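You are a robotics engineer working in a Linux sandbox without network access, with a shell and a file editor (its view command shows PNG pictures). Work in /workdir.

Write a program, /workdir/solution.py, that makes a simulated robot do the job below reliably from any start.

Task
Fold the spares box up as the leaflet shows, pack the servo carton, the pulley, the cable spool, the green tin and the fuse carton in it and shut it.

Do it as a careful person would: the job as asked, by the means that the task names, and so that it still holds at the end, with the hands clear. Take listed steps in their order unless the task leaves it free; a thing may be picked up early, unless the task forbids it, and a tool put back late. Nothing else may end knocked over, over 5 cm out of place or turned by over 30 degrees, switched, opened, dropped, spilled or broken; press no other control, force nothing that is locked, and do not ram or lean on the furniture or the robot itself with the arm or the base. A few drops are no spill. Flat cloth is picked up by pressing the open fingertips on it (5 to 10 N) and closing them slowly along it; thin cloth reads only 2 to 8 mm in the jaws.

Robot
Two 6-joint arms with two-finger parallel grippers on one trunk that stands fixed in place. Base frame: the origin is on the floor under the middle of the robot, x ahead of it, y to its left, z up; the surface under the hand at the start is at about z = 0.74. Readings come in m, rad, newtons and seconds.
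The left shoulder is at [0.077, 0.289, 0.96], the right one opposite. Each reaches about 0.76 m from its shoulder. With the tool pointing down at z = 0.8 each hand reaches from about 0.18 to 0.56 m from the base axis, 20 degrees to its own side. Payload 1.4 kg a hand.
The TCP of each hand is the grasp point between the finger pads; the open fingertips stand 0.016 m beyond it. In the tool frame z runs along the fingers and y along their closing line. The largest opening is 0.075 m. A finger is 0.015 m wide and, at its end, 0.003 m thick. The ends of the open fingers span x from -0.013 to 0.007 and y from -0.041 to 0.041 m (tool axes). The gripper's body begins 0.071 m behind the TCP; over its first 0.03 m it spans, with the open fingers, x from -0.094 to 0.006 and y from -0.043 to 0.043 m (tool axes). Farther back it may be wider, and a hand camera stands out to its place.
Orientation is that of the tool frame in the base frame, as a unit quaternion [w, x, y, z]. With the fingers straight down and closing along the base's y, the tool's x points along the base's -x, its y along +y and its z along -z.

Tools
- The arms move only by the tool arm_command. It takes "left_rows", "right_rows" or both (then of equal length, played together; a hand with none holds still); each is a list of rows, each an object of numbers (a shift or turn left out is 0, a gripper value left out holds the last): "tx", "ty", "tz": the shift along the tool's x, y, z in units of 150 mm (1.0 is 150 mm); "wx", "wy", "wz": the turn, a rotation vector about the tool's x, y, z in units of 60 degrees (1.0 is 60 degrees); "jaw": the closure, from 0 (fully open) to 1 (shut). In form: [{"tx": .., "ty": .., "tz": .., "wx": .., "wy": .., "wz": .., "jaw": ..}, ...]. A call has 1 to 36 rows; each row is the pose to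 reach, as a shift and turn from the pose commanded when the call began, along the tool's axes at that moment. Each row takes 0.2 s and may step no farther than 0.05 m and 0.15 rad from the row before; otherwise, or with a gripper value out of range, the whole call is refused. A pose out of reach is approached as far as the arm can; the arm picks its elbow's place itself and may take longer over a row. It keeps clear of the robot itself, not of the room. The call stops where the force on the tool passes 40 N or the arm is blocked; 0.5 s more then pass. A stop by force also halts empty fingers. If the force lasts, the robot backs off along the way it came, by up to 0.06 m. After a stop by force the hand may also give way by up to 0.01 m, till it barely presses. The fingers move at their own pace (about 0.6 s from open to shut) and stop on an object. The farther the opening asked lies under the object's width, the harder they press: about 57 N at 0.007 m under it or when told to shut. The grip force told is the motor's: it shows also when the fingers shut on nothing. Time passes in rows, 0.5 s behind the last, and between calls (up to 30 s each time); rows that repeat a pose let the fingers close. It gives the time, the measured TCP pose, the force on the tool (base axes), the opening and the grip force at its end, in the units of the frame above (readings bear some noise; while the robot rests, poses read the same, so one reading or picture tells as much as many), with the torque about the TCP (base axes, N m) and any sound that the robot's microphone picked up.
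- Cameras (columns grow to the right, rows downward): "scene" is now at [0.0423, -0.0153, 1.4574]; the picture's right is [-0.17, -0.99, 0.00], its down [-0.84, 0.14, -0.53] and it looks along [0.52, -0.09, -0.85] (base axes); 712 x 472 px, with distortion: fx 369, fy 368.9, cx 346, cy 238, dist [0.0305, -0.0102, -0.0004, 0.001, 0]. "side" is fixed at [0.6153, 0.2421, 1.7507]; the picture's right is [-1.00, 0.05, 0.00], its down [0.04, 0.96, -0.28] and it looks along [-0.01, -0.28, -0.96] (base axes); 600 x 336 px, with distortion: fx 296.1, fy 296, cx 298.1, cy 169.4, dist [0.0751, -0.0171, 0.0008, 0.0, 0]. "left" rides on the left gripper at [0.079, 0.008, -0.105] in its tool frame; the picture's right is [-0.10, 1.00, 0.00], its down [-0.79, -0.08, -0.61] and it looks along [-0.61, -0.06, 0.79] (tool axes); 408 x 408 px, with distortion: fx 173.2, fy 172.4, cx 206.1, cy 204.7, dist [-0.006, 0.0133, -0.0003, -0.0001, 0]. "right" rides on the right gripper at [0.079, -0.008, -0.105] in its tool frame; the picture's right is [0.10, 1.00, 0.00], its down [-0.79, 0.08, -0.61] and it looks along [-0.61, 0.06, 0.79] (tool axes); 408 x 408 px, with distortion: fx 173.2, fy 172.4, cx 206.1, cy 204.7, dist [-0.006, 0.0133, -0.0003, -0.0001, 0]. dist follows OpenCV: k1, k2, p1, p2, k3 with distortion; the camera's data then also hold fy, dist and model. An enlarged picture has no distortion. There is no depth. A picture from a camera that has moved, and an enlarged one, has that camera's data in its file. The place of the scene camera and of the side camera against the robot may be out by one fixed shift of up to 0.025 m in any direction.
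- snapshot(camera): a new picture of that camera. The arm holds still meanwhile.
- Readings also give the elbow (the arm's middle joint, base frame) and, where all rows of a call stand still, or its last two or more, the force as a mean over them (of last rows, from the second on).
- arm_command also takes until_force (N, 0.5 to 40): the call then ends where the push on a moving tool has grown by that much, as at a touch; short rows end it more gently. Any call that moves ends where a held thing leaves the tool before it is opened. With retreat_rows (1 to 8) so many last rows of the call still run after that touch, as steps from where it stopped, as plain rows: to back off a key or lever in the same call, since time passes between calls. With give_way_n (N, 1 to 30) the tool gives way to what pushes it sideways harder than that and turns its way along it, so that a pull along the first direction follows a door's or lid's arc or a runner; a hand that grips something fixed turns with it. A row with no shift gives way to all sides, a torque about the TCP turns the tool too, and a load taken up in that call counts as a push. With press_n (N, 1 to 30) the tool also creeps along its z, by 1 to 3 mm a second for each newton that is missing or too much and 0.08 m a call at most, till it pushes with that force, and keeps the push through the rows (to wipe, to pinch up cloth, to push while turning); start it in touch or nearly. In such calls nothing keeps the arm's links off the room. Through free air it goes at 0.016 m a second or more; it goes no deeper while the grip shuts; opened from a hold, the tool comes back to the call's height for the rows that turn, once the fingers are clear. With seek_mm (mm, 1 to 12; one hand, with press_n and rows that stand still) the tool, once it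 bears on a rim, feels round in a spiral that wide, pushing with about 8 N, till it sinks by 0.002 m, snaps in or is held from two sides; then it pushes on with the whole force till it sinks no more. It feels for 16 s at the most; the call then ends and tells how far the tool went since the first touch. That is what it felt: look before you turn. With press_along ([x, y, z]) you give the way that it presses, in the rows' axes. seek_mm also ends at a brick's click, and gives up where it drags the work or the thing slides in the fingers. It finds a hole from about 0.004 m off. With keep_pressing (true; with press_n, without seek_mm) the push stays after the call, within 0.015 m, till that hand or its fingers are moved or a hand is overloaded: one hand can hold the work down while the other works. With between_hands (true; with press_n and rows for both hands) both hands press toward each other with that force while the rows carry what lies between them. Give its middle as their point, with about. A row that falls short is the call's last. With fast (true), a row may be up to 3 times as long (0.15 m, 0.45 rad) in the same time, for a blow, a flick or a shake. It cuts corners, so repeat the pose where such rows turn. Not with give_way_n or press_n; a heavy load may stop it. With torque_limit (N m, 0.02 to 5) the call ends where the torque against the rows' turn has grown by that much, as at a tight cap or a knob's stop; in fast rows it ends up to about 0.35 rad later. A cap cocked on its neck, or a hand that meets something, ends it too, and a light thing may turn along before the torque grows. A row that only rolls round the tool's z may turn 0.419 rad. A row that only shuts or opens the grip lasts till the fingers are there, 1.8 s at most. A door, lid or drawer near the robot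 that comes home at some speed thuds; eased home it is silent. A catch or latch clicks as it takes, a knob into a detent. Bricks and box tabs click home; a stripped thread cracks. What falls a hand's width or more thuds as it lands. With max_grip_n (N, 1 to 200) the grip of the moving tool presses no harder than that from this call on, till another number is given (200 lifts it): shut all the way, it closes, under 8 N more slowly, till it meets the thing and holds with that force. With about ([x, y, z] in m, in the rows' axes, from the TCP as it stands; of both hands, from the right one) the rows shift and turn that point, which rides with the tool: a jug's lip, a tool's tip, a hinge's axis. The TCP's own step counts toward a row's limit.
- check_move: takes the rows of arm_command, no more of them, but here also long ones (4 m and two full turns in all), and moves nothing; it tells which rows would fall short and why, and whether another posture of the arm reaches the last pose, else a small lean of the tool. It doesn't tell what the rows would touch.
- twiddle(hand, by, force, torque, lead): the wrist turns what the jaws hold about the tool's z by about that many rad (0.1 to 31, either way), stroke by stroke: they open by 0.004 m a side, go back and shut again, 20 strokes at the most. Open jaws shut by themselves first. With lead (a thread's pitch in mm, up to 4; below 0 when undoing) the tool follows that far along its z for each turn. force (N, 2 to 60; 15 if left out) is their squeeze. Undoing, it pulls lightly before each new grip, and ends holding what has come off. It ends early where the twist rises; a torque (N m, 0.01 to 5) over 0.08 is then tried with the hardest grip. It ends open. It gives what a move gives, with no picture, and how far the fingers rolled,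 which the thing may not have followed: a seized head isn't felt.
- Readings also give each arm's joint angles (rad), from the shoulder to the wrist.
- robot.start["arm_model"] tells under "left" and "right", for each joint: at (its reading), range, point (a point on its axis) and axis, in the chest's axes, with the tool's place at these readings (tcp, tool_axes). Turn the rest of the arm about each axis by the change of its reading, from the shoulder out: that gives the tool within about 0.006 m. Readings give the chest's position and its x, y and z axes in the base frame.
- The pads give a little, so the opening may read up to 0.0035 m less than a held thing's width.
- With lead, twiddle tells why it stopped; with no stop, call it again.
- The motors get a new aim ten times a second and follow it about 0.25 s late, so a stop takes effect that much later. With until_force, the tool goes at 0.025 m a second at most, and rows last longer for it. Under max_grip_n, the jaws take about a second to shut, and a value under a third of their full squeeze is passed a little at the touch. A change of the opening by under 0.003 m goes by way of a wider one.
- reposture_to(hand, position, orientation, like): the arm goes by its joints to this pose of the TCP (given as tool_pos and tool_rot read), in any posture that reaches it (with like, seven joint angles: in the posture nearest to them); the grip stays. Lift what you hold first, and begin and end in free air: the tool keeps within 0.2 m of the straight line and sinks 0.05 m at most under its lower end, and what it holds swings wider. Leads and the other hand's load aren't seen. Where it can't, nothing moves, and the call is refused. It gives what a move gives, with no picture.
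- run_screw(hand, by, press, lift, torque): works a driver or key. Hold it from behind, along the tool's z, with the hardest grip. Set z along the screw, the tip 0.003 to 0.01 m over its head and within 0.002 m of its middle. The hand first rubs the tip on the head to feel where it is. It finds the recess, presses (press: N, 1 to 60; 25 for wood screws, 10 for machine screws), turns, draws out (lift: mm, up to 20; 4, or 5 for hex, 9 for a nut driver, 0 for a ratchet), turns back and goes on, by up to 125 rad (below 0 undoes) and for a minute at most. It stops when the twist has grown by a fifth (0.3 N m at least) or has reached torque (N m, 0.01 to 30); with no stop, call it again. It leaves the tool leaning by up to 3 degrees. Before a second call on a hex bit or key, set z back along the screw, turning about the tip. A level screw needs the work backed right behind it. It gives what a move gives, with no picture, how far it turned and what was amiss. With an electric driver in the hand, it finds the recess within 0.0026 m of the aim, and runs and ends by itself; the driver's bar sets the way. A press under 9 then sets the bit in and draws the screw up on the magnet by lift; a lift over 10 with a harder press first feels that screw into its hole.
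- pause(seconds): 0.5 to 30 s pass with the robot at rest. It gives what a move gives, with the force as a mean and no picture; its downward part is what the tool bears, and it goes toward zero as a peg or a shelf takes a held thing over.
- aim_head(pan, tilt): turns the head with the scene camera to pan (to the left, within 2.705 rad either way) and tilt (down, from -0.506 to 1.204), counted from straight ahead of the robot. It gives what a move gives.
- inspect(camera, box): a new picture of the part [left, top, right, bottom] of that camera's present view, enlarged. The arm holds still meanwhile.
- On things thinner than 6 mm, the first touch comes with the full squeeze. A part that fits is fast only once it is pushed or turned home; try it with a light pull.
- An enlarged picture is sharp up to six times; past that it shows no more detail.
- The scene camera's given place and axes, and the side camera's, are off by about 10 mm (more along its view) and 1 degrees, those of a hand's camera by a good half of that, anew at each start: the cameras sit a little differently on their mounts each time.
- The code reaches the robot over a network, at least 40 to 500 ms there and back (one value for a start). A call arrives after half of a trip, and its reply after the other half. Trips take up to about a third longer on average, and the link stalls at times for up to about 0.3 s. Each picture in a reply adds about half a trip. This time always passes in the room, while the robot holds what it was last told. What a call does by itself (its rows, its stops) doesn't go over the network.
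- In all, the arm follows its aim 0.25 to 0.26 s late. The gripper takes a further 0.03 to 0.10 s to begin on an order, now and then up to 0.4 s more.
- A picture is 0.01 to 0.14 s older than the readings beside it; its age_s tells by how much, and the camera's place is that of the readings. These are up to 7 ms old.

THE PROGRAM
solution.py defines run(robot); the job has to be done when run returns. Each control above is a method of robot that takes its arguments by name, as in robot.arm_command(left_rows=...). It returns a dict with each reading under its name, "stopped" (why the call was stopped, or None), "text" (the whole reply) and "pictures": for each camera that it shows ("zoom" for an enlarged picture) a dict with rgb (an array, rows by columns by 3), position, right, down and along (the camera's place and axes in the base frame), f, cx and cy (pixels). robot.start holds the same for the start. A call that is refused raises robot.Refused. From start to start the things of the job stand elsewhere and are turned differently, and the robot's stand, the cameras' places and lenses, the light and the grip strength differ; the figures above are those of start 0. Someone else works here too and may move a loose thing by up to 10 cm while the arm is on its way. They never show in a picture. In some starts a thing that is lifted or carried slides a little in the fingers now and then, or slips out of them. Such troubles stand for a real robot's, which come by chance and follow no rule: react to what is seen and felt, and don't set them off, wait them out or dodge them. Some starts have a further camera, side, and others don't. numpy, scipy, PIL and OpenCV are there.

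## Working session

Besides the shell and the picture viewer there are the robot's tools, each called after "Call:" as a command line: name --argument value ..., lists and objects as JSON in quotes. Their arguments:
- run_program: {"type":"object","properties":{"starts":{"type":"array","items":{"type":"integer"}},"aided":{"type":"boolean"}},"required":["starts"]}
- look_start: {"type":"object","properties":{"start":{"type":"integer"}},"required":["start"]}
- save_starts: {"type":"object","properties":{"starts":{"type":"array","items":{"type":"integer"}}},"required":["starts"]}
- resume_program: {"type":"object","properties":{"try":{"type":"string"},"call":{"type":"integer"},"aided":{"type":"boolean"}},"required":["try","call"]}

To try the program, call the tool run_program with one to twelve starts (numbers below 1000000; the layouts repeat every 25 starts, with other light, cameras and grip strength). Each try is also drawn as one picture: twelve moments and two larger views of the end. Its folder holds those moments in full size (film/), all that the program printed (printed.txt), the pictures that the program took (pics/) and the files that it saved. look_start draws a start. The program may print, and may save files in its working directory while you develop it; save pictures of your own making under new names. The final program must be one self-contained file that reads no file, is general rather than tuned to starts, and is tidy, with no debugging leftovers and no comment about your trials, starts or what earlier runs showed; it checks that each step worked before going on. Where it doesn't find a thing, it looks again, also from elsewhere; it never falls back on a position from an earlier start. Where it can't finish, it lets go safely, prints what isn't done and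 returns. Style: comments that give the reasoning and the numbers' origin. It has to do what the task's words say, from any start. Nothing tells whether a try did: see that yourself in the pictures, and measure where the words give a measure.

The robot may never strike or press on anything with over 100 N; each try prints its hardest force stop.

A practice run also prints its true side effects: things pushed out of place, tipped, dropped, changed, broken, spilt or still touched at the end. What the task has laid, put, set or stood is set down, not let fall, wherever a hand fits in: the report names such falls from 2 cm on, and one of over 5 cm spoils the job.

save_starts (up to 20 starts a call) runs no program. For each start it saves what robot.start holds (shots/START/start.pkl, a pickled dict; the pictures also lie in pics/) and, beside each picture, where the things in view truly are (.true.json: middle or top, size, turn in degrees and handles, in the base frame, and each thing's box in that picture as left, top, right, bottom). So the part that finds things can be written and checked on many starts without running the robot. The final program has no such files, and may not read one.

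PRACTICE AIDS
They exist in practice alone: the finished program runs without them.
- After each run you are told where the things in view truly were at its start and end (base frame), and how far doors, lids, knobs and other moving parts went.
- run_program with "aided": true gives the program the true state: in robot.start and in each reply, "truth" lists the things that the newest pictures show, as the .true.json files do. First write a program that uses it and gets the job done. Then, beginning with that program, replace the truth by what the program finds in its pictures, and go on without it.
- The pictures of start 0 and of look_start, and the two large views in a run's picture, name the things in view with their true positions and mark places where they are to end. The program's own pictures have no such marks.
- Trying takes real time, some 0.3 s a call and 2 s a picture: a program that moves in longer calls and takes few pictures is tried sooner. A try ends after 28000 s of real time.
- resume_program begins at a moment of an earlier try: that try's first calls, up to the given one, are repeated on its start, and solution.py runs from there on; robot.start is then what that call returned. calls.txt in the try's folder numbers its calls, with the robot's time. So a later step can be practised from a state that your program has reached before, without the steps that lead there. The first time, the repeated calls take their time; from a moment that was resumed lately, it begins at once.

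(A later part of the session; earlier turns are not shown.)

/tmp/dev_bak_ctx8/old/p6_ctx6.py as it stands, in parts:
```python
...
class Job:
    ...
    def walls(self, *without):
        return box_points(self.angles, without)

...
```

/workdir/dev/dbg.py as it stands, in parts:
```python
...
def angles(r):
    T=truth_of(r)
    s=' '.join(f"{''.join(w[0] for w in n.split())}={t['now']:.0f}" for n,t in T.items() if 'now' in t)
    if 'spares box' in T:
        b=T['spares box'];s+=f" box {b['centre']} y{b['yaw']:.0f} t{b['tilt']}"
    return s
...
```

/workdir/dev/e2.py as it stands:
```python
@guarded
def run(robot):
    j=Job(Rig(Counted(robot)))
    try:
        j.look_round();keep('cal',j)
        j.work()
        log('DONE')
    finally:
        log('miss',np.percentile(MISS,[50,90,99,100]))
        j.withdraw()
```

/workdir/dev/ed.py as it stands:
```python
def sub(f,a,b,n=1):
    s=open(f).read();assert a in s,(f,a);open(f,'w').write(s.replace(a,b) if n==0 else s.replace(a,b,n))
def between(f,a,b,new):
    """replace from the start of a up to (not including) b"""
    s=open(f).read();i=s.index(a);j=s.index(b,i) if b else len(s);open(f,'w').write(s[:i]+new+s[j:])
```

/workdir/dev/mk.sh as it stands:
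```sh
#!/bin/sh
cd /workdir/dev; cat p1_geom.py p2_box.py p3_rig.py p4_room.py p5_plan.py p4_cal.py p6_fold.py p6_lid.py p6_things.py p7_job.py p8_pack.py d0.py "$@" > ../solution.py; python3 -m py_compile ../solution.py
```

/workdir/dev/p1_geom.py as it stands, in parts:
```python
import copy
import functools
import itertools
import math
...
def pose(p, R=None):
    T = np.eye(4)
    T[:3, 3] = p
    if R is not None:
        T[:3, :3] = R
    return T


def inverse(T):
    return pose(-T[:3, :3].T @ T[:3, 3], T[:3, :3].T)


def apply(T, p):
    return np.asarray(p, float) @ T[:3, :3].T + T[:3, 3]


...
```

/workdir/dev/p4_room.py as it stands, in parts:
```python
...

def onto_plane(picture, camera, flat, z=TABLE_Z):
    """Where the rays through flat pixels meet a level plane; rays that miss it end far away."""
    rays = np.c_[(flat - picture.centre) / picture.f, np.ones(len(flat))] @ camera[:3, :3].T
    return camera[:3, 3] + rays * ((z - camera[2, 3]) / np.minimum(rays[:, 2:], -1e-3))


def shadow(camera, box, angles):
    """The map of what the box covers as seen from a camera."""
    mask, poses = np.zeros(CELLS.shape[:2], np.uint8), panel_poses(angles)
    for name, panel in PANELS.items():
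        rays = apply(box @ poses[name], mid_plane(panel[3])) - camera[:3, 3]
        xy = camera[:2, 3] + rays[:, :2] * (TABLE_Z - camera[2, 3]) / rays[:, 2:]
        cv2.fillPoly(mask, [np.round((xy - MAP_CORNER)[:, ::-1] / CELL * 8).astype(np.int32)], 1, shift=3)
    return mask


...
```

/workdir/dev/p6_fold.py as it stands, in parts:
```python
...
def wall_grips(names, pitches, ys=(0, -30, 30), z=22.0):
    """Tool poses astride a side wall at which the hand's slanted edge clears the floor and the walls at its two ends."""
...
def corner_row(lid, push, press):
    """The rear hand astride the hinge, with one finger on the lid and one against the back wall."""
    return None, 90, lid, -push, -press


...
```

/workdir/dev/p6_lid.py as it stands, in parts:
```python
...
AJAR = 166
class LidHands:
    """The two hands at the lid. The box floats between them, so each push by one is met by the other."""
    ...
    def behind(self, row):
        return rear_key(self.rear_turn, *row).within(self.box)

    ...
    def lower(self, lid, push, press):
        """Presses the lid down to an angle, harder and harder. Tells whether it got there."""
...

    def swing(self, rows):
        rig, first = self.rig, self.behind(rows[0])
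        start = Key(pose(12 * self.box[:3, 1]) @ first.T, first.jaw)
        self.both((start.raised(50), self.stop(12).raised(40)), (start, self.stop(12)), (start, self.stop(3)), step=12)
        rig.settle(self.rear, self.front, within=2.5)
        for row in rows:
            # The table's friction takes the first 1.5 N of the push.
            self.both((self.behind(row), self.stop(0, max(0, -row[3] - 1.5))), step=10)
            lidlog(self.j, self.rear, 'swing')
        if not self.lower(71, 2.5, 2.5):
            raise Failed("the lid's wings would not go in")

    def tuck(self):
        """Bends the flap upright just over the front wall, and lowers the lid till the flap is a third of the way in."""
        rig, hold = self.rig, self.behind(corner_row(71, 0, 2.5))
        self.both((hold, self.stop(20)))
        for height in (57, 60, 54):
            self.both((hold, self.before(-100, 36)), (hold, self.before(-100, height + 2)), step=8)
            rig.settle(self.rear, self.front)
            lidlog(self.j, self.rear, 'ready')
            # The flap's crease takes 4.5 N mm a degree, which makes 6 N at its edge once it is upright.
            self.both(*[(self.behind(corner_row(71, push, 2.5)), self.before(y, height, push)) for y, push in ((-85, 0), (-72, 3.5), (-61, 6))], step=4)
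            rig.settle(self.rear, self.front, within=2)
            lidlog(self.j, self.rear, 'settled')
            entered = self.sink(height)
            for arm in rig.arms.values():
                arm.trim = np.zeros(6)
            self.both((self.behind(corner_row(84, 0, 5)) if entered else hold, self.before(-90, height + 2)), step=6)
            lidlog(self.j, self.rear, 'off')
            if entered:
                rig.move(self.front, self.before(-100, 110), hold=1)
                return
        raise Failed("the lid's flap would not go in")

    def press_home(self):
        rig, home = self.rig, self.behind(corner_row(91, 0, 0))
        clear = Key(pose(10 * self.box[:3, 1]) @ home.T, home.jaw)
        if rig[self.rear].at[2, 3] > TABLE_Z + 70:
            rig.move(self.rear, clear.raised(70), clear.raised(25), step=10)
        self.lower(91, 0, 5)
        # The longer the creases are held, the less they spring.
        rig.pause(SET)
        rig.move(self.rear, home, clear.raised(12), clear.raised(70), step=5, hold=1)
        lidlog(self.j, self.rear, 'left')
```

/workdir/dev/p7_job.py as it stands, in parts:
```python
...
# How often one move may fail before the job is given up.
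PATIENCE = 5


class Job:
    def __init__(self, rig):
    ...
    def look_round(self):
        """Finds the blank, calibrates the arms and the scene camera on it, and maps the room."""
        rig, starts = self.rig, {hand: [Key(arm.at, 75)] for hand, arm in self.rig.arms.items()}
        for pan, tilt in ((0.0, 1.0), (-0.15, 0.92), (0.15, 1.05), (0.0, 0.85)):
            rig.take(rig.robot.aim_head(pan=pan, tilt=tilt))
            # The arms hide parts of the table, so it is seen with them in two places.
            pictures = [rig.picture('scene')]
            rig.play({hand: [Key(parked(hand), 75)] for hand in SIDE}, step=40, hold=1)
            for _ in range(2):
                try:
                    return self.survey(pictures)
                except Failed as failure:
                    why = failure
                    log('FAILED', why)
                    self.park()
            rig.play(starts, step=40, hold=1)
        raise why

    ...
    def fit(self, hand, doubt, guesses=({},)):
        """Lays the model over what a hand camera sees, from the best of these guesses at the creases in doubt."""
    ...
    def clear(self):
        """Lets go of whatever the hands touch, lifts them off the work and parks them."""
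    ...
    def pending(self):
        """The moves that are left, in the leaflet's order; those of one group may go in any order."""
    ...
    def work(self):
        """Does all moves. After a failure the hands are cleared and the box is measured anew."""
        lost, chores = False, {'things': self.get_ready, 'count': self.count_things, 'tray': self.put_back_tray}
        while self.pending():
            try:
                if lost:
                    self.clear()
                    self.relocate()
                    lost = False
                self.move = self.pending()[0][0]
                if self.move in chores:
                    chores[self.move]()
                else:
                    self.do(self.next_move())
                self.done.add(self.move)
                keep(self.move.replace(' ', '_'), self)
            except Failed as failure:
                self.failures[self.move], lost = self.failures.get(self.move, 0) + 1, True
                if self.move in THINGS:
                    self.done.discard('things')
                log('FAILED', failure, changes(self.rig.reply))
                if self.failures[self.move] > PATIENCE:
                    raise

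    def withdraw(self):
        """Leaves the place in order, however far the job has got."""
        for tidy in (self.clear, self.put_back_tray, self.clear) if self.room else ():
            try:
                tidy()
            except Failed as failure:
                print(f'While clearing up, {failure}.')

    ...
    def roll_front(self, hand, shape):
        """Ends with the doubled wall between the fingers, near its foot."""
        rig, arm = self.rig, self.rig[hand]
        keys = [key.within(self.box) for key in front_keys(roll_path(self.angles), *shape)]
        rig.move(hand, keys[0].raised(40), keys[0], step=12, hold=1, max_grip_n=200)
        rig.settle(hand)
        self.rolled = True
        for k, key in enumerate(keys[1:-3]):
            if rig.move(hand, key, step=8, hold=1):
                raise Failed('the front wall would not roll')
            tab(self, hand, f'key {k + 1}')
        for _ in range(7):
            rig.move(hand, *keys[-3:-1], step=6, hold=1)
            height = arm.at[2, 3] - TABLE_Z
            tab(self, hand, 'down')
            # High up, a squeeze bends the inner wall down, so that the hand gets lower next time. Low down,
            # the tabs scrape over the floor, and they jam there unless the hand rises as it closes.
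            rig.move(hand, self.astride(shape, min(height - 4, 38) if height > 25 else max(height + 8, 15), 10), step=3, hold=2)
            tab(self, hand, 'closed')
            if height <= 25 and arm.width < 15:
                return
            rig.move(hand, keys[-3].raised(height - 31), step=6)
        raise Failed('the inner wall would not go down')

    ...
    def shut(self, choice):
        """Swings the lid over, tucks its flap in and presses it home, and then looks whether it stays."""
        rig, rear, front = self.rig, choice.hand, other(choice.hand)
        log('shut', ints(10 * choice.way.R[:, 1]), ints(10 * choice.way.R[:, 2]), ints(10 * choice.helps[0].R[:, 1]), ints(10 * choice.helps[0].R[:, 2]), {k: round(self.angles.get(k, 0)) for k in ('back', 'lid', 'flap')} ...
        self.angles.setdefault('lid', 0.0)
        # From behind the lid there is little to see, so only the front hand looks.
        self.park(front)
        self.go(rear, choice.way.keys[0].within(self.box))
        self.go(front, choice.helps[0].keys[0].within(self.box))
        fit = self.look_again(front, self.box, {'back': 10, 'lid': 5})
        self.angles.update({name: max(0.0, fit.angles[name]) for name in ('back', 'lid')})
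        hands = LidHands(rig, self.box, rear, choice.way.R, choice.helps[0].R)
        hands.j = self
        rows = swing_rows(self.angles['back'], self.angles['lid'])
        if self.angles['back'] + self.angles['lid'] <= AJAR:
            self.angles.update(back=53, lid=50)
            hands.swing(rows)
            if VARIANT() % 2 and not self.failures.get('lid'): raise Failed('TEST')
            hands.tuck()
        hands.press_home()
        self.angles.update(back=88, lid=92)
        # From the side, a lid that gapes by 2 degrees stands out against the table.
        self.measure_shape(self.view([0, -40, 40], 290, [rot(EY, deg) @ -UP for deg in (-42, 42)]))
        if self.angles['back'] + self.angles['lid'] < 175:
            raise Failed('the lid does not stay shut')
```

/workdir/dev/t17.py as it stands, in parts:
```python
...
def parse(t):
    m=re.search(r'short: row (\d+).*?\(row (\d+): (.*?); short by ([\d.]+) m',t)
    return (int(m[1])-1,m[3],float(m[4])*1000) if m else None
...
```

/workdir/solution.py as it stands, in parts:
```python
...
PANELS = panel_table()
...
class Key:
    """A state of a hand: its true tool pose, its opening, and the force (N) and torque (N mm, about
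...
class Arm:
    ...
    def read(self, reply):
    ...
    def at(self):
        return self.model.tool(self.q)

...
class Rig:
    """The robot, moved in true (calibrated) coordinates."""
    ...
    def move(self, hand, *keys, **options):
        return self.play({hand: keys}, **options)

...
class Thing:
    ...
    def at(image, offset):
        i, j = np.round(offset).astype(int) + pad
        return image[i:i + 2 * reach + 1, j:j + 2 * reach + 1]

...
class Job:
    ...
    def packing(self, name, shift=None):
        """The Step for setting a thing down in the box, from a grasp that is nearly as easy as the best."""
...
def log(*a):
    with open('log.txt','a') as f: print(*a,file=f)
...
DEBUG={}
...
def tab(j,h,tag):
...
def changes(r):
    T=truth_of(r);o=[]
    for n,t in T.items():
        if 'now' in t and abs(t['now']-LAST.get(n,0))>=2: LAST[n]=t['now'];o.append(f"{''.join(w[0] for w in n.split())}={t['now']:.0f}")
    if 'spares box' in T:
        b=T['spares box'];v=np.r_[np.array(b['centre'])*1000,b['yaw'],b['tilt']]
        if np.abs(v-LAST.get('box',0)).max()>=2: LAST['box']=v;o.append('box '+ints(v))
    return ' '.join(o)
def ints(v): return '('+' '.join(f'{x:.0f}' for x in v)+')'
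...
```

```bash
cd /workdir/dev; sed -n '1,235p' p6_fold.py
```

```text
# ---------------------------------------------------------------- ways to fold
# A crease keeps half of a brief bend, and 0.6 of it once it has been held for SET seconds.
SET, KEPT = 12.0, 0.585
SIDES = ('left side', 'right side')
# The opening with which the fingers go down astride a wall.
ASTRIDE = 30.0
COMPASS = [np.array([cos(a), sin(a), 0.0]) for a in range(0, 360, 45)]


def leant(direction, deg):
    """The turn that leans an upright hand this far towards a level direction."""
    return rot(cross(UP, direction), deg)


def leans(*degrees):
    return [(0, EX)] + [(deg, direction) for deg in degrees for direction in COMPASS]


class Straddle:
    """Hand poses for folding a flap that lies on the table, with one hand.

    The inner fingertip pins the card 'inset' mm inside the crease and the outer pad holds the
    flap's edge. Tilting the hand about the inner tip lifts the edge; nothing has to get under it.
    """

    def __init__(self, name, along, flip, pitch, inset, box=np.eye(4), press=21.0):
        self.name, self.along, self.flip, self.pitch, self.inset, self.press = name, along, flip, pitch, inset, press
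        _, point, away, _ = PANELS[name]
        out = np.array([*away, 0.0])
        self.frame = box @ pose(np.array([*point, 0.0]) + along * np.abs(cross(UP, out)), np.column_stack([out, cross(UP, out), UP]))

    def moved(self, inset, box):
        return Straddle(self.name, self.along, self.flip, self.pitch, inset, box, self.press)

    def closed(self, tilt):
        """The flap lies flat against the outer pad, at 90 degrees more than the tilt."""
        return self.key(tilt, self.inset * cos(tilt) + 1.5, self.inset * cos(tilt) - 2)

    def over(self, angle, press=None):
        """The outer tip presses the flap over to this angle, half the inset away from its crease."""
        r = self.inset / 2
        x, z = self.inset + r * cos(angle) + 1.5 * sin(angle), r * sin(angle) - 1.5 * cos(angle) - 1.5
        return self.key(math.degrees(math.atan2(z, x)), math.hypot(x, z), math.hypot(x, z) - 1.5, press, shove=3 * sin(angle))

    def key(self, tilt, opening, jaw=None, press=None, above=0.0, shove=0.0):
        """The inner tip stays put when the fingers stand 'opening' apart; jaw is what is asked of them."""
        F = self.frame
        pin = apply(F, [-self.inset, 0, CARD + 5 * abs(sin(self.pitch)) + 3 * sin(max(tilt, 0)) + above])
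        R = F[:3, :3] @ rot(-EY, tilt) @ rot(EX, self.pitch) @ axes(-UP, [0, self.flip, 0])
        middle = pin + F[:3, :3] @ [cos(tilt), 0, sin(tilt)] * opening / 2
        return Key(pose(middle, R), opening if jaw is None else jaw, -(self.press if press is None else press) * UP - shove * F[:3, 0], at=pin)


def straddles(name, alongs, inset, tilt, length=None):
    for (k, along), flip, pitch in itertools.product(enumerate(alongs), (1, -1), (0, -10, 10, -20, 20)):
        s = Straddle(name, along, flip, pitch, inset)
        keys = [s.key(0, 75, above=70), s.key(-3, 75), s.key(30, 60), s.key(tilt, 20)]
        yield Way(keys + ([s.moved(min(1.45 * length, 52), np.eye(4)).over(120)] if length else []), 0.4 * abs(pitch) + k, straddle=s)


def wall_grips(names, pitches, ys=(0, -30, 30), z=22.0):
    """Tool poses astride a side wall at which the hand's slanted edge clears the floor and the walls at its two ends."""
    for name, flip, pitch, y in itertools.product(names, (1, -1), pitches, ys):
        G = pose([PANELS[name][1][0], y, z], rot(EX, pitch) @ axes(-UP, [0, flip, 0]))
        edge = apply(G, [[-5 - 0.85 * d if d < 84 else -98, 0, -d] for d in range(0, 120, 3)])
        if (edge[:, 2] > np.where(np.abs(edge[:, 1]) > 62, 54, 8)).all():
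            yield G, pitch, y


def holds(spots, sides, ys, z=22.0):
    """Ways to hold the box down: shut fingers on one of these spots, or a grip on one of these sides.

    An arm that leans far out is too soft for the full press.
    """
    for (k, spot), (deg, direction) in itertools.product(enumerate(spots), leans(18, 32, 44)):
        for roll, press in itertools.product((0, 50, -50) if deg else range(0, 360, 45), {0: [17], 18: [17], 32: [17, 11], 44: [11]}[deg]):
            R = leant(direction, deg) @ axes(-UP, rot(UP, roll) @ direction)
            key = Key(pose([*spot, CARD + 5 * sin(deg)], R), 0, -press * UP)
            yield Way([key.raised(80), key], 0.05 * deg + 0.3 * k + (17 - press) / 2)
    for (G, pitch, y), press in itertools.product(wall_grips(sides, (0, -15, 15, -30, 30, -42, 42), ys, z), (14, 8)):
        key = Key(G, ASTRIDE, -press * UP)
        yield Way([key.raised(70), key], 1 + 0.04 * abs(pitch) + (14 - press) / 3)


EAR_BEND = {-1: 142.0, 1: 163.0}


def ear_keys(name, rest, lean, rolls, steps):
    """Shut fingers push an ear round its crease; the side wall rests at 'rest' degrees.

    A push near the crease would tip the side inwards till the ear jams on the card below, so it
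    lands 17 mm from the ear's end. Also returns how far the fingers overhang the ear on the whole.
    """
    side, (_, y), (_, away), outline = PANELS[name]
    across = PANELS[side][2][0]
    spot = [across * (HALF_W + 23), away * (max(abs(p[1]) for p in outline) - 17), CARD / 2]
    keys, overhang = [], []
    for part in np.linspace(0, 1, steps + 1):
        angle, roll = -20 + part * (EAR_BEND[away] + 20), rolls[0] + part * (rolls[1] - rolls[0])
        R = lean @ axes(-UP, [across * sin(roll), -away * cos(roll), 0])
        # The push stands the side upright as it goes.
        E = panel_poses({side: np.interp(angle, [0, 60], [rest, max(rest, 87)]), name: angle})[name]
        push, nose = unit(E[:3, 2] * [1, 1, 0]), NOSE @ R.T
        low = nose[nose[:, 2] <= 16]
        lead = (low @ push).max()
        touch = np.average(low, axis=0, weights=np.exp(low @ push - lead)) * [1, 1, 0]
        touch += push * (lead - touch @ push)
        overhang.append((lead - (nose[:8] @ push).max()) / 16)
        keys.append(Key(pose(apply(E, spot) - touch - push * CARD / 2, R), 0, push * max(angle, 0) / EAR_BEND[away]))
    return keys, max(overhang[0] / 2.5, overhang[1] / 1.6, *overhang[2:])


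def ear_pushes(name, rest):
    wall = box_points({PANELS[name][0]: 88}, [n for n in PANELS if n != PANELS[name][0]])
    for (deg, direction), first, turn in itertools.product(leans(14, 28), range(-140, 121, 20), (0, 45, 90)):
        lean, rolls = leant(direction, deg), (first, first + turn)
        keys, overhang = ear_keys(name, rest, lean, rolls, 4)
        if overhang < 0.38 and wall.query(np.concatenate([apply(key.T, NOSE) for key in keys]))[0].min() > 6:
            yield Way([keys[0].raised(60), *keys, keys[3].raised(60)], 0.1 * deg + 0.02 * turn + 15 * overhang, lean=lean, rolls=rolls)


# The front wall, its top and the inner wall are three creases in a row, and whichever bears the
# largest moment takes all the bend. These paths come from a static model of that. A row gives a
# fingertip's y and z, the force (y, z) needed there, the hand's outward lean and its opening.
# RAISE is for the outer pad, which drags the edge upwards so that the front wall's crease goes first.
RAISE = [(-179, 5, 0, 0, 0, 66), (-168, 6, 1, 1, 0, 66), (-158, 20, 2, 3, 0, 60), (-143, 38, 2.5, 3, 0, 50),
         (-123, 55, 3, 3, 0, 40), (-99, 67, 3, 2, 0, 34), (-72, 70, 3, 0, 0, 30)]
# ROLL is for the inner tip. It keeps pushing inwards till the outer finger is low enough to catch the
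# front wall, which the lean brings about sooner; then both go down astride the doubled wall.
ROLL = [(-154, 66, 0, 0, 0, 10), (-110, 76, 1, 0, 0, 40), (-76, 79, 2, -1, 6, 52), (-48, 73, 1, -2, 12, 52),
        (-37, 60, 1, -4, 12, 56), (-35, 50, 0, -6, 12, 58), (-44, 44, -1, -8, 12, 56), (-45, 36, -1, -10, 12, 46),
        (-44, 28, 0, -10, 8, 37), (-46, 19, 0, -8, 4, 32), (-66.6, 15, 0, 0, 0, 10)]
# ROLL_AGAIN is for a wall that has sprung open again, whose top and inner wall already point inwards.
# The outer tip stands it upright and keeps it so, while the inner tip comes down on the inner wall.
ROLL_AGAIN = [(-44, 58, 0, 0, 20, 75), (-7, 58, 4, 0, 20, 75), (-41, 59, 4, 0, 23, 40), (-42, 46, 4, -3, 18, 38),
              (-45, 36, 3, -7, 12, 34), (-44, 28, 2, -9, 8, 35), *ROLL[-2:]]


def front_keys(path, x, flip, pitch):
    keys = []
    for y, z, fy, fz, lean, jaw in path:
        R = rot(EX, lean) @ rot(EY, pitch) @ axes(-UP, [flip, 0, 0])
        tip, inward = np.array([x, y, z + 5 * abs(sin(pitch))]), R[:, 1] * np.sign(R[1, 1])
        keys.append(Key(pose(tip + inward * (jaw / 2 if path is RAISE else -jaw / 2 - 1.5), R), jaw, [0, fy, fz], at=tip))
    return keys


def roll_path(angles):
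    return ROLL_AGAIN if angles.get('top', 0) + angles.get('inner', 0) > 80 else ROLL


def front_ways(angles):
    for shape in itertools.product((0, -35, 35, -65, 65), (1, -1), (0, -10, 10, -20, 20)):
        up, over = front_keys(RAISE, *shape), front_keys(roll_path(angles), *shape)
        keys = [over[0].raised(40), over[0], over[len(over) // 2 - 1], over[-1].raised(70), over[-1]]
        yield Way([up[0].raised(60), up[0], up[-1]] * (angles.get('front', 0) < 27) + keys, 0.03 * abs(shape[0]) + 0.3 * abs(shape[2]), shape=shape)


def tips_down(degrees, directions):
    """Turns of a leaning hand, each with the shut fingers' points about their lowest one."""
    for deg, direction, roll in itertools.product(degrees, directions, range(0, 360, 30)):
        R = leant(direction, deg) @ axes(-UP, [cos(roll), sin(roll), 0])
        nose = NOSE @ R.T
        lowest = np.average(nose[:8], axis=0, weights=np.exp(-2 * nose[:8, 2]))
        yield deg, R, lowest, nose - lowest


def top_presses():
    """Shut fingers on the wall top, which drives the inner wall's tabs into their slots."""
    for (deg, R, lowest, nose), x in itertools.product(tips_down((15, 30, 42), COMPASS), (-90, -45, 45, 90)):
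        key = Key(pose([x, -72.5, 48] - lowest, R), 0, -18 * UP)
        # The fingers' 10 mm long ends are surest to meet the 9 mm wide top if they lie across it.
        yield Way([key.raised(45), key], 0.08 * deg + 0.3 * (10 - np.ptp(nose[nose[:, 2] < 2, 1])))


def slide_grips(angles, pitches, ys):
    """Ways to take the box along: by a side wall, or under the open fingertips while it has none."""
    tip = angles.get('floor', 0)
    names = [name for name in SIDES if angles.get(name, 0) > 55]
    keys = [(Key(tipped(tip) @ G, ASTRIDE), 0.15 * abs(pitch - tip) + 0.03 * abs(y)) for G, pitch, y in wall_grips(names, tip + np.array(pitches), ys)]
    for y, direction, pitch in () if names else itertools.product((0, 170), COMPASS[::2], pitches):
        G = pose([0, y, CARD + 5 * abs(sin(pitch))], axes(-UP, direction) @ rot(EY, pitch))
        keys.append((Key(G, 75, -14 * UP), 0.15 * abs(pitch) + 0.02 * y))
    lid = box_points(angles, set(PANELS) - set(carried_by('lid')))
    return Ways([Way([key.raised(70), key], cost) for key, cost in keys], lid)


def viewpoints(spot, distance, sights):
    """Ways for a hand camera to look at a spot along one of these lines, or nearly.

    The spot is 12 degrees off the fingers' direction, where they hide nothing.
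    """
    for (deg, direction), roll in itertools.product(leans(18, 36, 52), range(0, 360, 30)):
        R = leant(direction, deg) @ axes(-UP, [cos(roll), sin(roll), 0])
        sight = R @ [-sin(12), 0, cos(12)]
        yield Way([Key(pose(spot - distance * sight - R @ LENS, R), 75)], 30 * (1 - (sights @ sight).max()))


def tipping(G, deg):
    """The key for a grip G on a side wall when the floor is tipped so far; the table takes the back crease's moment."""
    return Key(tipped(deg) @ G, 0, -UP * deg / 18, at=np.array([G[0, 3], 121.7, 0]))


def tips(pitches, *options):
    """Ways to grip a side wall with the floor at the first of some angles, and to take it through the rest."""
    for (k, turns), (G, pitch, y) in itertools.product(enumerate(options), wall_grips(SIDES, pitches)):
        keys = [tipping(G, deg).with_jaw(30) for deg in turns]
        yield Way([keys[0].raised(70), *keys, keys[-1].raised(70)], 4 * k + 0.05 * abs(pitch - max(turns) / 2) + 0.03 * abs(y), G=G, turns=turns)


# The lid's crease springs back with about 1.2 N at its front edge, and only the flap's friction on the inner wall
# holds it down. So the flap is left springy, and has to be bent in as the lid comes down. That takes both hands.
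# The rear hand is open: its front finger swings the lid over, and then its other finger backs the back wall.
# The front hand is shut: it first keeps the box from sliding, and then pushes the flap in with its side.

def swing_rows(back, lid):
    """The rear hand's path till the lid is 19 degrees short of shut, where the wings keep the back wall up.

    A row tells how far from its crease the lid is pushed, the angles of back wall and lid, and the force (y, z).
    The finger slides towards the hinge as it goes, so that its friction keeps the box from tipping.
    """
    if lid < 20:
        rises = [back + lid] + [rise for rise in (45, 60, 74, 88, 102, 116, 130) if rise > back + lid + 5]
        rows = [(np.interp(rise, [60, 88, 116], [129, 88, 74]), min(rise, 90), max(rise - 90, 0),
                 -2 * sin(rise) * (rise > rises[0]), min(0, 2.5 * cos(rise))) for rise in rises] + [(52, 90, 60, -2.5, -2.5)]
    else:
        # A lid that has been bent before gives way as readily as the back wall, and beyond 60 degrees its
        # wings would land on the ears. So it is pushed close to its crease till the back wall stands.
        bends = np.minimum(lid + np.array([4, 9, 12, 16]), max(lid, 71))
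        rows = [(24, back, lid, 0, 0), (22, back / 2 + 45, bends[0], -1.5, 0), (20, 90, bends[1], -3, -1),
                (34, 90, max(bends[2], 54), -3, -2), (52, 90, max(bends[3], 60), -2.5, -2.5)]
    return rows + [corner_row(71, 2.5, 2.5)]
```

```bash
cd /workdir/dev; cat > /tmp/e.py <<'E'
from ed import *
sub('p6_fold.py','''def swing_rows(back, lid):
    """The rear hand's path till the lid is 19 degrees short of shut, where the wings keep the back wall up.
''','''def poise(lid):
    """The lid's angle to aim at for bending the flap in, given the angle at which it rests.

    Beyond 75 degrees the flap's edge no longer clears the front wall, and under 67 it jams on the finger.
    A lid that has been bent before is softer, and comes down 4 degrees further than it is aimed.
    """
    return 70 if lid < 20 else 66


def swing_rows(back, lid):
    """The rear hand's path till the lid is poised; the wings then keep the back wall up.
''')
sub('p6_fold.py','max(lid, 71))','max(lid, poise(lid)))')
sub('p6_fold.py','return rows + [corner_row(71, 2.5, 2.5)]','return rows + [corner_row(poise(lid), 2.5, 2.5)]')
sub('p6_lid.py','''    def swing(self, rows):
        rig, first = self.rig, self.behind(rows[0])
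''','''    def swing(self, back, lid):
        """Brings the lid over from where it rests, with its wings inside the side walls."""
        rig, rows = self.rig, swing_rows(back, lid)
        first = self.behind(rows[0])
''')
sub('p6_lid.py','if not self.lower(71, 2.5, 2.5):','if not self.lower(poise(lid), 2.5, 2.5):')
sub('p6_lid.py','def tuck(self):','def tuck(self, lid):')
sub('p6_lid.py','corner_row(71, 0, 2.5)','corner_row(lid, 0, 2.5)')
sub('p6_lid.py','corner_row(71, push, 2.5)','corner_row(lid, push, 2.5)')
sub('p6_lid.py','''    def press_home(self):
''','''    def back_off(self):
        """Draws the front hand out from under the flap, which it would bend straight if it rose there."""
        arm = self.rig[self.front]
        arm.trim, y = np.zeros(6), apply(inverse(self.box), arm.at[:3, 3])[1]
        self.rig.move(self.front, Key(pose(min(0, -115 - y) * self.box[:3, 1]) @ arm.at, 0), step=8, hold=1)

    def press_home(self):
''')
between('p7_job.py',"        self.angles.update({name: max(0.0, fit.angles[name]) for name in ('back', 'lid')})","        hands.press_home()",'''        back, lid = (max(0.0, fit.angles[name]) for name in ('back', 'lid'))
        hands = LidHands(rig, self.box, rear, choice.way.R, choice.helps[0].R)
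        hands.j = self
        if back + lid <= AJAR:
            # This is where it springs to if it is let go on the way.
            self.angles.update(back=53, lid=50)
            try:
                hands.swing(back, lid)
                hands.tuck(poise(lid))
            except Failed:
                hands.back_off()
                raise
''')
sub('p7_job.py',"""                log('FAILED', failure, changes(self.rig.reply))
                if self.failures[self.move] > PATIENCE:
                    raise
""","""                log('FAILED', failure, changes(self.rig.reply))
                if self.failures[self.move] > PATIENCE:
                    raise
                print(f'Trying again, since {failure}.')
""")
sub('p1_geom.py','import functools\n','')
E
PYTHONPATH=. python3 /tmp/e.py; grep -n functools *.py | head -3
cat > head.txt <<'E'
"""Folds the spares box as its leaflet shows, packs the five things into it and shuts it.

The flat blank first serves as a target on which both arms and the cameras are calibrated. A model of
the box is then laid over a hand camera's picture before and after each move. That tells where the box
stands and how far each crease has sprung back, and a move that hasn't worked is done again.

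The folds go in the leaflet's order: sides, ears, front wall with its top and inner wall, back wall,
wings and flap, and the lid after the packing. For each there are many ways to hold the hands; the
planner takes one that has room, and slides the box to another place on the table if none has.
"""
E
cat > p9_run.py <<'E'


def run(robot):
    job = Job(Rig(robot))
    try:
        job.look_round()
        job.work()
        print('The box is folded, packed and shut.')
    except (Failed, robot.Refused) as failure:
        print(f'Giving up, since {failure}. Not done:', ', '.join(CHORES.get(name, name) for group in job.pending() for name in group))
    finally:
        job.withdraw()
E
cat > /tmp/e.py <<'E'
from ed import *
sub('p7_job.py','''PATIENCE = 5
''','''PATIENCE = 5
# What the moves are called that aren't named after a panel or a thing.
CHORES = {'floor': 'standing the box level', 'things': 'finding the things', 'count': 'counting the things', 'tray': 'putting the tray back'}
''')
E
PYTHONPATH=. python3 /tmp/e.py
cat > tidy.py <<'E'
import ast,re
s=open('head.txt').read()+''.join(open(f+'.py').read() for f in 'p1_geom p2_box p3_rig p4_room p5_plan p4_cal p6_fold p6_lid p6_things p7_job p8_pack p9_run'.split())
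drop=set()
for n in ast.walk(ast.parse(s)):
    if isinstance(n,ast.Expr) and isinstance(n.value,ast.Call) and getattr(n.value.func,'id','') in('log','T','tab','lidlog','keep','watch','peek'):
        drop|=set(range(n.lineno-1,n.end_lineno))
L=[l for i,l in enumerate(s.split('\n')) if i not in drop and not re.search(r'MISS|DEBUG|hands\.j =',l)]
s='\n'.join(L)
s=re.sub(r'\n{2,}(# -{20,})',r'\n\n\n\1',s)
open('../solution.py','w').write(s)
ast.parse(s)
for w in('log(','VARIANT','CALLS','ints(','self.j','TEST','truth'):
    for l in L:
        if re.search(r'(?<![\w.])'+re.escape(w),l): print('LEFT',w,l)
print(len(L),'lines; longest',max(map(len,L)),sum(len(l)>140 for l in L))
E
python3 tidy.py; python3 -m pyflakes ../solution.py 2>&1 | head; sed -n '90,$p' p1_geom.py
```

```text
LEFT self.j         q = self.joints_for(T)
LEFT self.j         self.T, self.jaw = T, jaw
LEFT self.j         return Key(frame @ self.T, self.jaw, frame[:3, :3] @ self.load[:3], frame[:3, :3] @ self.load[3:])
LEFT self.j         return Key(pose(UP * mm) @ self.T, self.jaw)
LEFT self.j         return Key(blend(self.T, other.T, s), self.jaw + s * (other.jaw - self.jaw), load[:3], load[3:])
LEFT self.j         self.ways, self.T, self.jaw = [ways[i] for i in keep], T[keep], jaw[keep]
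LEFT self.j                 balls = arm_balls(model.hand, q, self.jaw[w])
LEFT self.j                          (from_body(arm_balls(model.hand, sent, self.jaw[w])) - RADII).min(-1) + TIGHT,
LEFT self.j         some.T, some.jaw, some.load, some.cost = self.T[which], self.jaw[which], self.load[which], self.cost[which]
LEFT self.j         return [arm_balls(model.hand, joints, self.jaw[which]) for joints in (q, self.sent(model, q, box, which))]
2986 lines; longest 160 20
python3.13: No module named pyflakes
def nudge(x):
    """The pose for a shift x[:3] and a rotation vector x[3:]."""
    return pose(x[:3], from_rotvec(x[3:6]))


def gap(A, B):
    """The inverse of nudge: what leads from A to B, in A's axes."""
    D = inverse(A) @ B
    return np.r_[D[:3, 3], to_rotvec(D[:3, :3])]


def jacobian(f, x, steps):
    y = f(x)
    return y, np.column_stack([(f(x + d) - y) / d.sum() for d in np.diag(steps)])


def blend(A, B, s):
    return A @ nudge(s * gap(A, B))


def axes(z, x):
    """The rotation whose z lies along z and whose x is as near to x as it can be."""
    z = unit(z)
    x = unit(np.asarray(x, float) - np.dot(x, z) * z)
    return np.column_stack([x, cross(z, x), z])


def on_table(x, y, yaw):
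    """The pose, or an array of poses, of a thing that stands on the table."""
    T = np.zeros(np.shape(x) + (4, 4)) + pose(TABLE_Z * UP)
    T[..., 0, 0] = T[..., 1, 1] = np.cos(np.radians(yaw))
    T[..., 1, 0], T[..., 0, 1] = np.sin(np.radians(yaw)), -np.sin(np.radians(yaw))
    T[..., 0, 3], T[..., 1, 3] = x, y
    return T


def yaw_of(T):
    return math.degrees(math.atan2(T[1, 0], T[0, 0]))


# ---------------------------------------------------------------- the arms
# Link lengths and joint ranges are those of robot.start["arm_model"], brought to the posture with
# the upper arm upright and the forearm and tool level. "Tool pose" below always means the frame
# of the TCP moved out to the middle of the fingers' flat ends, since the tips do all the work.

SIDE = {'left': 1.0, 'right': -1.0}
TIP = np.array([2.0, 0.0, 16.0])
UPPER, FORE, FORE_SKEW = 264.0, math.hypot(245, 60), math.atan2(60, 245)
WRIST = 74.0
REACH = np.array([44.0, 0.0, 166.2]) + TIP
LOW = np.array([-2.583, -1.536, 0.035, -1.536, 0.035, -2.059])
HIGH = np.array([3.019, 2.059, 3.054, 1.536, 3.107, 2.059])


def shoulder(hand):
    return np.array([60.0, 300.0 * SIDE[hand], 960.0])


def chain(hand, q):
    """The tool pose for six joint angles, with a point on each joint's axis and that axis.

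    Like the two functions after it, this takes one posture or a whole array of them.
    """
    s = SIDE[hand]
    q1, q2, q3, q4, q5, q6 = np.moveaxis(q, -1, 0)[..., None]
    out = np.cos(q1) * EX - s * np.sin(q1) * EY
    side = cross(UP, out)
    fore, pitch = q2 + q3 - FORE_SKEW, q2 + q3 + q4 - math.pi / 2
    ahead = np.cos(pitch) * out - np.sin(pitch) * UP
    under = cross(side, ahead)
    p0 = shoulder(hand) + 0 * out
    p1 = p0 + 20.0 * out
    p2 = p1 + UPPER * (np.sin(q2) * out + np.cos(q2) * UP)
    p3 = p2 + FORE * (np.sin(fore) * out + np.cos(fore) * UP)
    p4 = p3 + WRIST * ahead
    z = np.sin(q5) * ahead - s * np.cos(q5) * side
    x = np.cos(q6) * under - s * np.sin(q6) * cross(z, under)
    T = np.zeros(out.shape[:-1] + (4, 4))
    T[..., :3, :] = np.stack([x, cross(z, x), z, p4 + REACH[0] * x + REACH[2] * z], -1)
    T[..., 3, 3] = 1
    return T, np.stack([p0, p1, p2, p3, p4, p4], -2), np.stack([0 * out - s * UP, side, side, side, -s * under, -s * z], -2)


def joints_for(hand, T):
    """The elbow-up joint angles for a tool pose, ranges unchecked; too far off, the elbow is straight."""
    s = SIDE[hand]
    x, z = T[..., :3, 0], T[..., :3, 2]
    c = T[..., :3, 3] - REACH[0] * x - REACH[2] * z - shoulder(hand)
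    bearing = np.arctan2(c[..., 1], c[..., 0])
    out = np.cos(bearing)[..., None] * EX + np.sin(bearing)[..., None] * EY
    yaw = np.arcsin(np.clip((z * cross(UP, out)).sum(-1), -1, 1))
    pitch = np.arctan2(-z[..., 2], (z * out).sum(-1))
    r = np.hypot(c[..., 0], c[..., 1]) - 20.0 - WRIST * np.cos(pitch)
    h = c[..., 2] + WRIST * np.sin(pitch)
    bend = np.arccos(np.clip((r * r + h * h - UPPER ** 2 - FORE ** 2) / (2 * UPPER * FORE), -1, 1))
    q2 = np.arctan2(r, h) - np.arctan2(FORE * np.sin(bend), UPPER + FORE * np.cos(bend))
    q3 = bend + FORE_SKEW
    under = -np.sin(pitch)[..., None] * out - np.cos(pitch)[..., None] * UP
    roll = np.arctan2((cross(under, x) * z).sum(-1), (under * x).sum(-1))
    return np.stack([-s * bearing, q2, q3, pitch - q2 - q3 + math.pi / 2, math.pi / 2 + s * yaw, -s * roll], -1)


def slack(q):
    """How far (rad) the nearest joint is from its end. The last 155 mm of the arm's stretch count as 1 rad."""
    stretch = (UPPER + FORE) * (1 - np.cos(np.maximum(q[..., 2] - FORE_SKEW, 0) / 2))
    return np.minimum(np.minimum(q - LOW, HIGH - q).min(-1), (stretch - 5) / 150)


class ArmModel:
    """What lies between an arm's joint readings and its true tool pose.

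    x holds six joint offsets (rad), the shift and tilt of the arm's foot, and the shift and turn
    of the hand camera on its mount. SPREAD is how far each may be off, after the task's sheet.
    """
    SPREAD = np.r_[0.025, 0.025, 0.025, 0.05, 0.05, 0.06, [2.0] * 3, 0.01, 0.01, 1e-4, [8.0] * 3, [0.012] * 3]
    # Rough masses (kg) of upper arm, forearm, wrist and gripper, and the give of each joint
    # (rad per N m), as fitted to hand-camera views.
    MASS = np.array([1.3, 1.0, 0.45, 0.4, 0.65])
    GIVE = np.radians([0.0, 0.06, 0.15, 0.2, 0.2, 0.0])

    def __init__(self, hand, mount):
        self.hand, self.mount, self.x = hand, mount, np.zeros(18)

    def sag(self, q):
        T, p, a = chain(self.hand, q)
        middles = np.array([(p[1] + p[2]) / 2, (p[2] + p[3]) / 2, (p[3] + p[4]) / 2,
                            apply(T, [-46, 0, -166]), apply(T, [-42, 0, -101])])
        torque = np.zeros(6)
        for i in range(1, 5):
            lever = self.MASS[i - 1:] @ (middles[i - 1:] - p[i])
            torque[i] = cross(lever, -0.00981 * UP) @ a[i]
        return self.GIVE * torque

    def foot(self, x):
        return pose(shoulder(self.hand)) @ nudge(x[6:12]) @ pose(-shoulder(self.hand))

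    def tool(self, q, x=None):
        x = self.x if x is None else x
        return self.foot(x) @ chain(self.hand, q + x[:6] + self.sag(q))[0]

    def lens(self, x=None):
        """The hand camera's pose in the tool's frame."""
        return self.mount @ nudge((self.x if x is None else x)[12:])

    def joints_for(self, T):
        return joints_for(self.hand, inverse(self.foot(self.x)) @ T)

    def readings_for(self, T):
        q = self.joints_for(T)
        return q - self.x[:6] - self.sag(q)

    def slack(self, q):
        """The slack of both the true joints and their readings, since each has to stay in range."""
        return np.minimum(slack(q), slack(q - self.x[:6]))
```

```bash
cd /workdir/dev; sed -n '110,$p' p6_things.py; cat > unused.py <<'E'
import ast,collections,builtins,symtable
s=open('/workdir/solution.py').read();t=ast.parse(s)
use=collections.Counter([n.id for n in ast.walk(t) if isinstance(n,ast.Name) and isinstance(n.ctx,ast.Load)]+[n.attr for n in ast.walk(t) if isinstance(n,ast.Attribute) and isinstance(n.ctx,ast.Load)])
top=set()
for n in ast.walk(t):
    if isinstance(n,(ast.FunctionDef,ast.ClassDef)) and not use[n.name] and not n.name.startswith('__'): print('unused def',n.name)
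    if isinstance(n,ast.Attribute) and isinstance(n.ctx,ast.Store) and not use[n.attr]: print('unused attr',n.attr)
    if isinstance(n,ast.FunctionDef):
        ld={m.id for m in ast.walk(n) if isinstance(m,ast.Name) and isinstance(m.ctx,ast.Load)}
        st={m.id for m in ast.walk(n) if isinstance(m,ast.Name) and isinstance(m.ctx,ast.Store)}|{a.arg for a in n.args.args}
        if st-ld-{'_','self'}: print('unused local',n.name,st-ld-{'_','self'})
T=symtable.symtable(s,'s','exec');G={x.get_name() for x in T.get_symbols() if x.is_assigned() or x.is_imported() or x.is_namespace()}
print('unused globals',[g for g in G if not use[g]])
def walk(T):
    for x in T.get_symbols():
        if x.is_global() and x.is_referenced() and x.get_name() not in G and not hasattr(builtins,x.get_name()): print('undefined',T.get_name(),x.get_name())
    for c in T.get_children(): walk(c)
walk(T)
E
python3 unused.py
```

```text
def grasps(name, floor=TRAY_FLOOR, T=np.eye(4), prisms=()):
    """Ways to pick up a thing that stands at T. Their kind, the pitch and the width gripped, has to be kept till it is set down."""
    thing = THINGS[name]
    for turn, pitch in itertools.product(range(0, 360, 20 if thing.round else 90), (0, 15, -15, 25, -25, 34, 42)):
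        G, width = grasp(turn, pitch, floor), thing.size[int(turn % 180 == 0)]
        room, jaw = max((min(finger_room(T @ G, jaw, prisms), 10) - (75 - jaw) / 8, jaw) for jaw in (75, width + 14))
        if room > 0:
            key = Key(G, jaw)
            yield Way([key.raised(60), key], 0.005 * pitch ** 2 + 10 - room + 2 * (width > thing.size[1]), kind=(pitch, width))


def drops(name, kinds, packed):
    """Ways to set a thing down in the box; kinds maps each kind of grasp to the hands that can pick it up so.

    It goes to its own place, unless another thing has come to lie there.
    """
    thing = THINGS[name]
    there = WALLS + [THINGS[n].prism(T) for n, T in packed.items()]
    to_come = [t.prism(pose([*t.cell, 0], rot(UP, 90))) for n, t in THINGS.items() if n != name and n not in packed]
    outline_ = at_height(loop(thing.size[:2] + 4 * (not thing.round), thing.round), 10)
    for cells in ([thing.cell], list(itertools.product(range(-75, 76, 25), (-30, 3, 36)))):
        ways = []
        for cell, turn, ((pitch, width), hands) in itertools.product(cells, range(0, 360, 15), kinds.items()):
            T = pose([*cell, 0], rot(UP, turn + 90 * (width > thing.size[1])))
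            key, edge = Key(pose([*cell, 0]) @ grasp(turn, pitch, CARD), width + 10), apply(T, outline_)
            room = min(finger_room(key.T, key.jaw, there), *(prism.distance(edge).min() for prism in there))
            if room > 2:
                spare = min((prism.distance(edge).min() for prism in to_come), default=AMPLE)
                cost = 0.003 * pitch ** 2 + 1.5 * max(0, 8 - room) + 0.5 * np.clip(8 - spare, 0, 12)
                ways.append(Way([key.raised(OVER), key], cost, hands, kind=(pitch, width), place=T))
        if ways:
            break
    return ways


def rim_grips(move, prisms):
    """Ways to draw the tray to a pose in its own frame, by its rim. A pull through its middle doesn't turn it.

    Where the rim is far away, the hand has to lean outwards; the inner tip then comes down only as
    the fingers close, so it starts further in.
    """
    for turn, part in itertools.product(range(0, 360, 90), np.linspace(-1, 1, 9)):
        side, (length, depth) = rot(UP, turn), TRAY[::-1 if turn % 180 else 1]
        point = np.array([part * (length / 2 - 30), 2.5 - depth / 2, 0])
        lever = abs(cross(unit(move[:3, 3] + 1e-6), side @ point)[2])
        for flip, pitch, tilt in itertools.product((0, 180), (0, -15, 15, -28, 28), (0, 14, 27)) if lever < 130 else ():
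            R = rot(EX, tilt) @ rot(UP, flip) @ rot(EY, pitch) @ axes(-UP, EX)
            G = pose([0, 0, 0], side) @ pose(point + [0, tilt / 7, TRAY_FLOOR + 1 + 5 * abs(sin(pitch))], R)
            room = finger_room(G, 30, prisms)
            if room > 3:
                keys = [Key(blend(np.eye(4), move, s) @ G, 30, -2 * UP) for s in (0, 0.5, 1)]
                yield Way([keys[0].raised(45), *keys, keys[2].raised(45)], 0.1 * abs(pitch) + 0.3 * tilt + lever / 12 + max(0, 10 - room))


def pulls(rig, room, tray, things):
    """Shifts of the tray that bring all these things (name -> pose) within reach, the best first."""
    shifts = np.array([np.zeros(3)] + [mm * rot(UP, a) @ EX for mm in range(30, 241, 30) for a in range(0, 360, 15)])
    moves = np.array([pose(shift) for shift in shifts])
    ease = np.full(len(shifts), 20.0)
    for name, T in things.items():
        ways, rides = Ways(grasps(name), box_points({})), loaded_tray(tray).distance(T[:3, 3]) < 0
        places = moves @ T if rides else np.broadcast_to(T, moves.shape)
        ease = np.minimum(ease, np.max([ways.scores(arm.model, room.having([]), places) for arm in rig.arms.values()], axis=0))
    edges = apply_each(moves @ tray, at_height(loop(TRAY, False), 6))
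    fits = (room.having([]).distance(edges).min(1) > 0) & (on_map(room.support, (moves @ tray)[:, :3, 3]) > 70)
    fits[0] = True
    # Moving the tray at all takes time and may go wrong, so it has to gain something.
    value = np.where(fits, ease - np.linalg.norm(shifts, axis=1) / 40 - 5 * shifts.any(1), -np.inf)
    return [shifts[i] for i in np.argsort(-value) if np.isfinite(value[i])]
unused def onto_plane
unused local holds {'y'}
unused local ear_keys {'y'}
unused def run
unused local roll_front {'k'}
unused globals ['run', 'onto_plane']
```

```bash
cd /workdir/dev; cat > /tmp/e.py <<'E'
from ed import *
between('p4_room.py','def onto_plane(','def shadow(','')
sub('p6_fold.py','for (G, pitch, y), press in itertools.product(wall_grips(sides','for (G, pitch, _), press in itertools.product(wall_grips(sides')
sub('p6_fold.py','side, (_, y), (_, away), outline = PANELS[name]','side, _, (_, away), outline = PANELS[name]')
sub('p7_job.py','''        for k, key in enumerate(keys[1:-3]):
''','''        for key in keys[1:-3]:
''')
sub('p7_job.py',"tab(self, hand, f'key {k + 1}')","tab(self, hand, 'key')")
sub('p9_run.py','''    except (Failed, robot.Refused) as failure:
''','''    # Whatever has gone wrong, the hands have to let go and get clear.
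    except Exception as failure:
''')
sub('p9_run.py','''print(f'Giving up, since {failure}. Not done:', ', '.join(CHORES.get(name, name) for group in job.pending() for name in group))
    finally:
        job.withdraw()''','''left = [CHORES.get(name, name) for group in job.pending() for name in group]
        print(f'Giving up: {failure!r}. Not done:', ', '.join(left))
    job.withdraw()''')
sub('p7_job.py',"""            except Failed as failure:
                print(f'While clearing up, {failure}.')""","""            except Exception as failure:
                print(f'While clearing up: {failure!r}.')""")
sub('tidy.py',"'self.j',","")
E
PYTHONPATH=. python3 /tmp/e.py; python3 tidy.py; python3 unused.py; awk 'length>140{print FILENAME": "FNR": "length}' p[1-9]*.py | wc -l; cp ../solution.py old/solution_073.py
```

```text
2981 lines; longest 160 20
unused def run
unused globals ['run']
24
```

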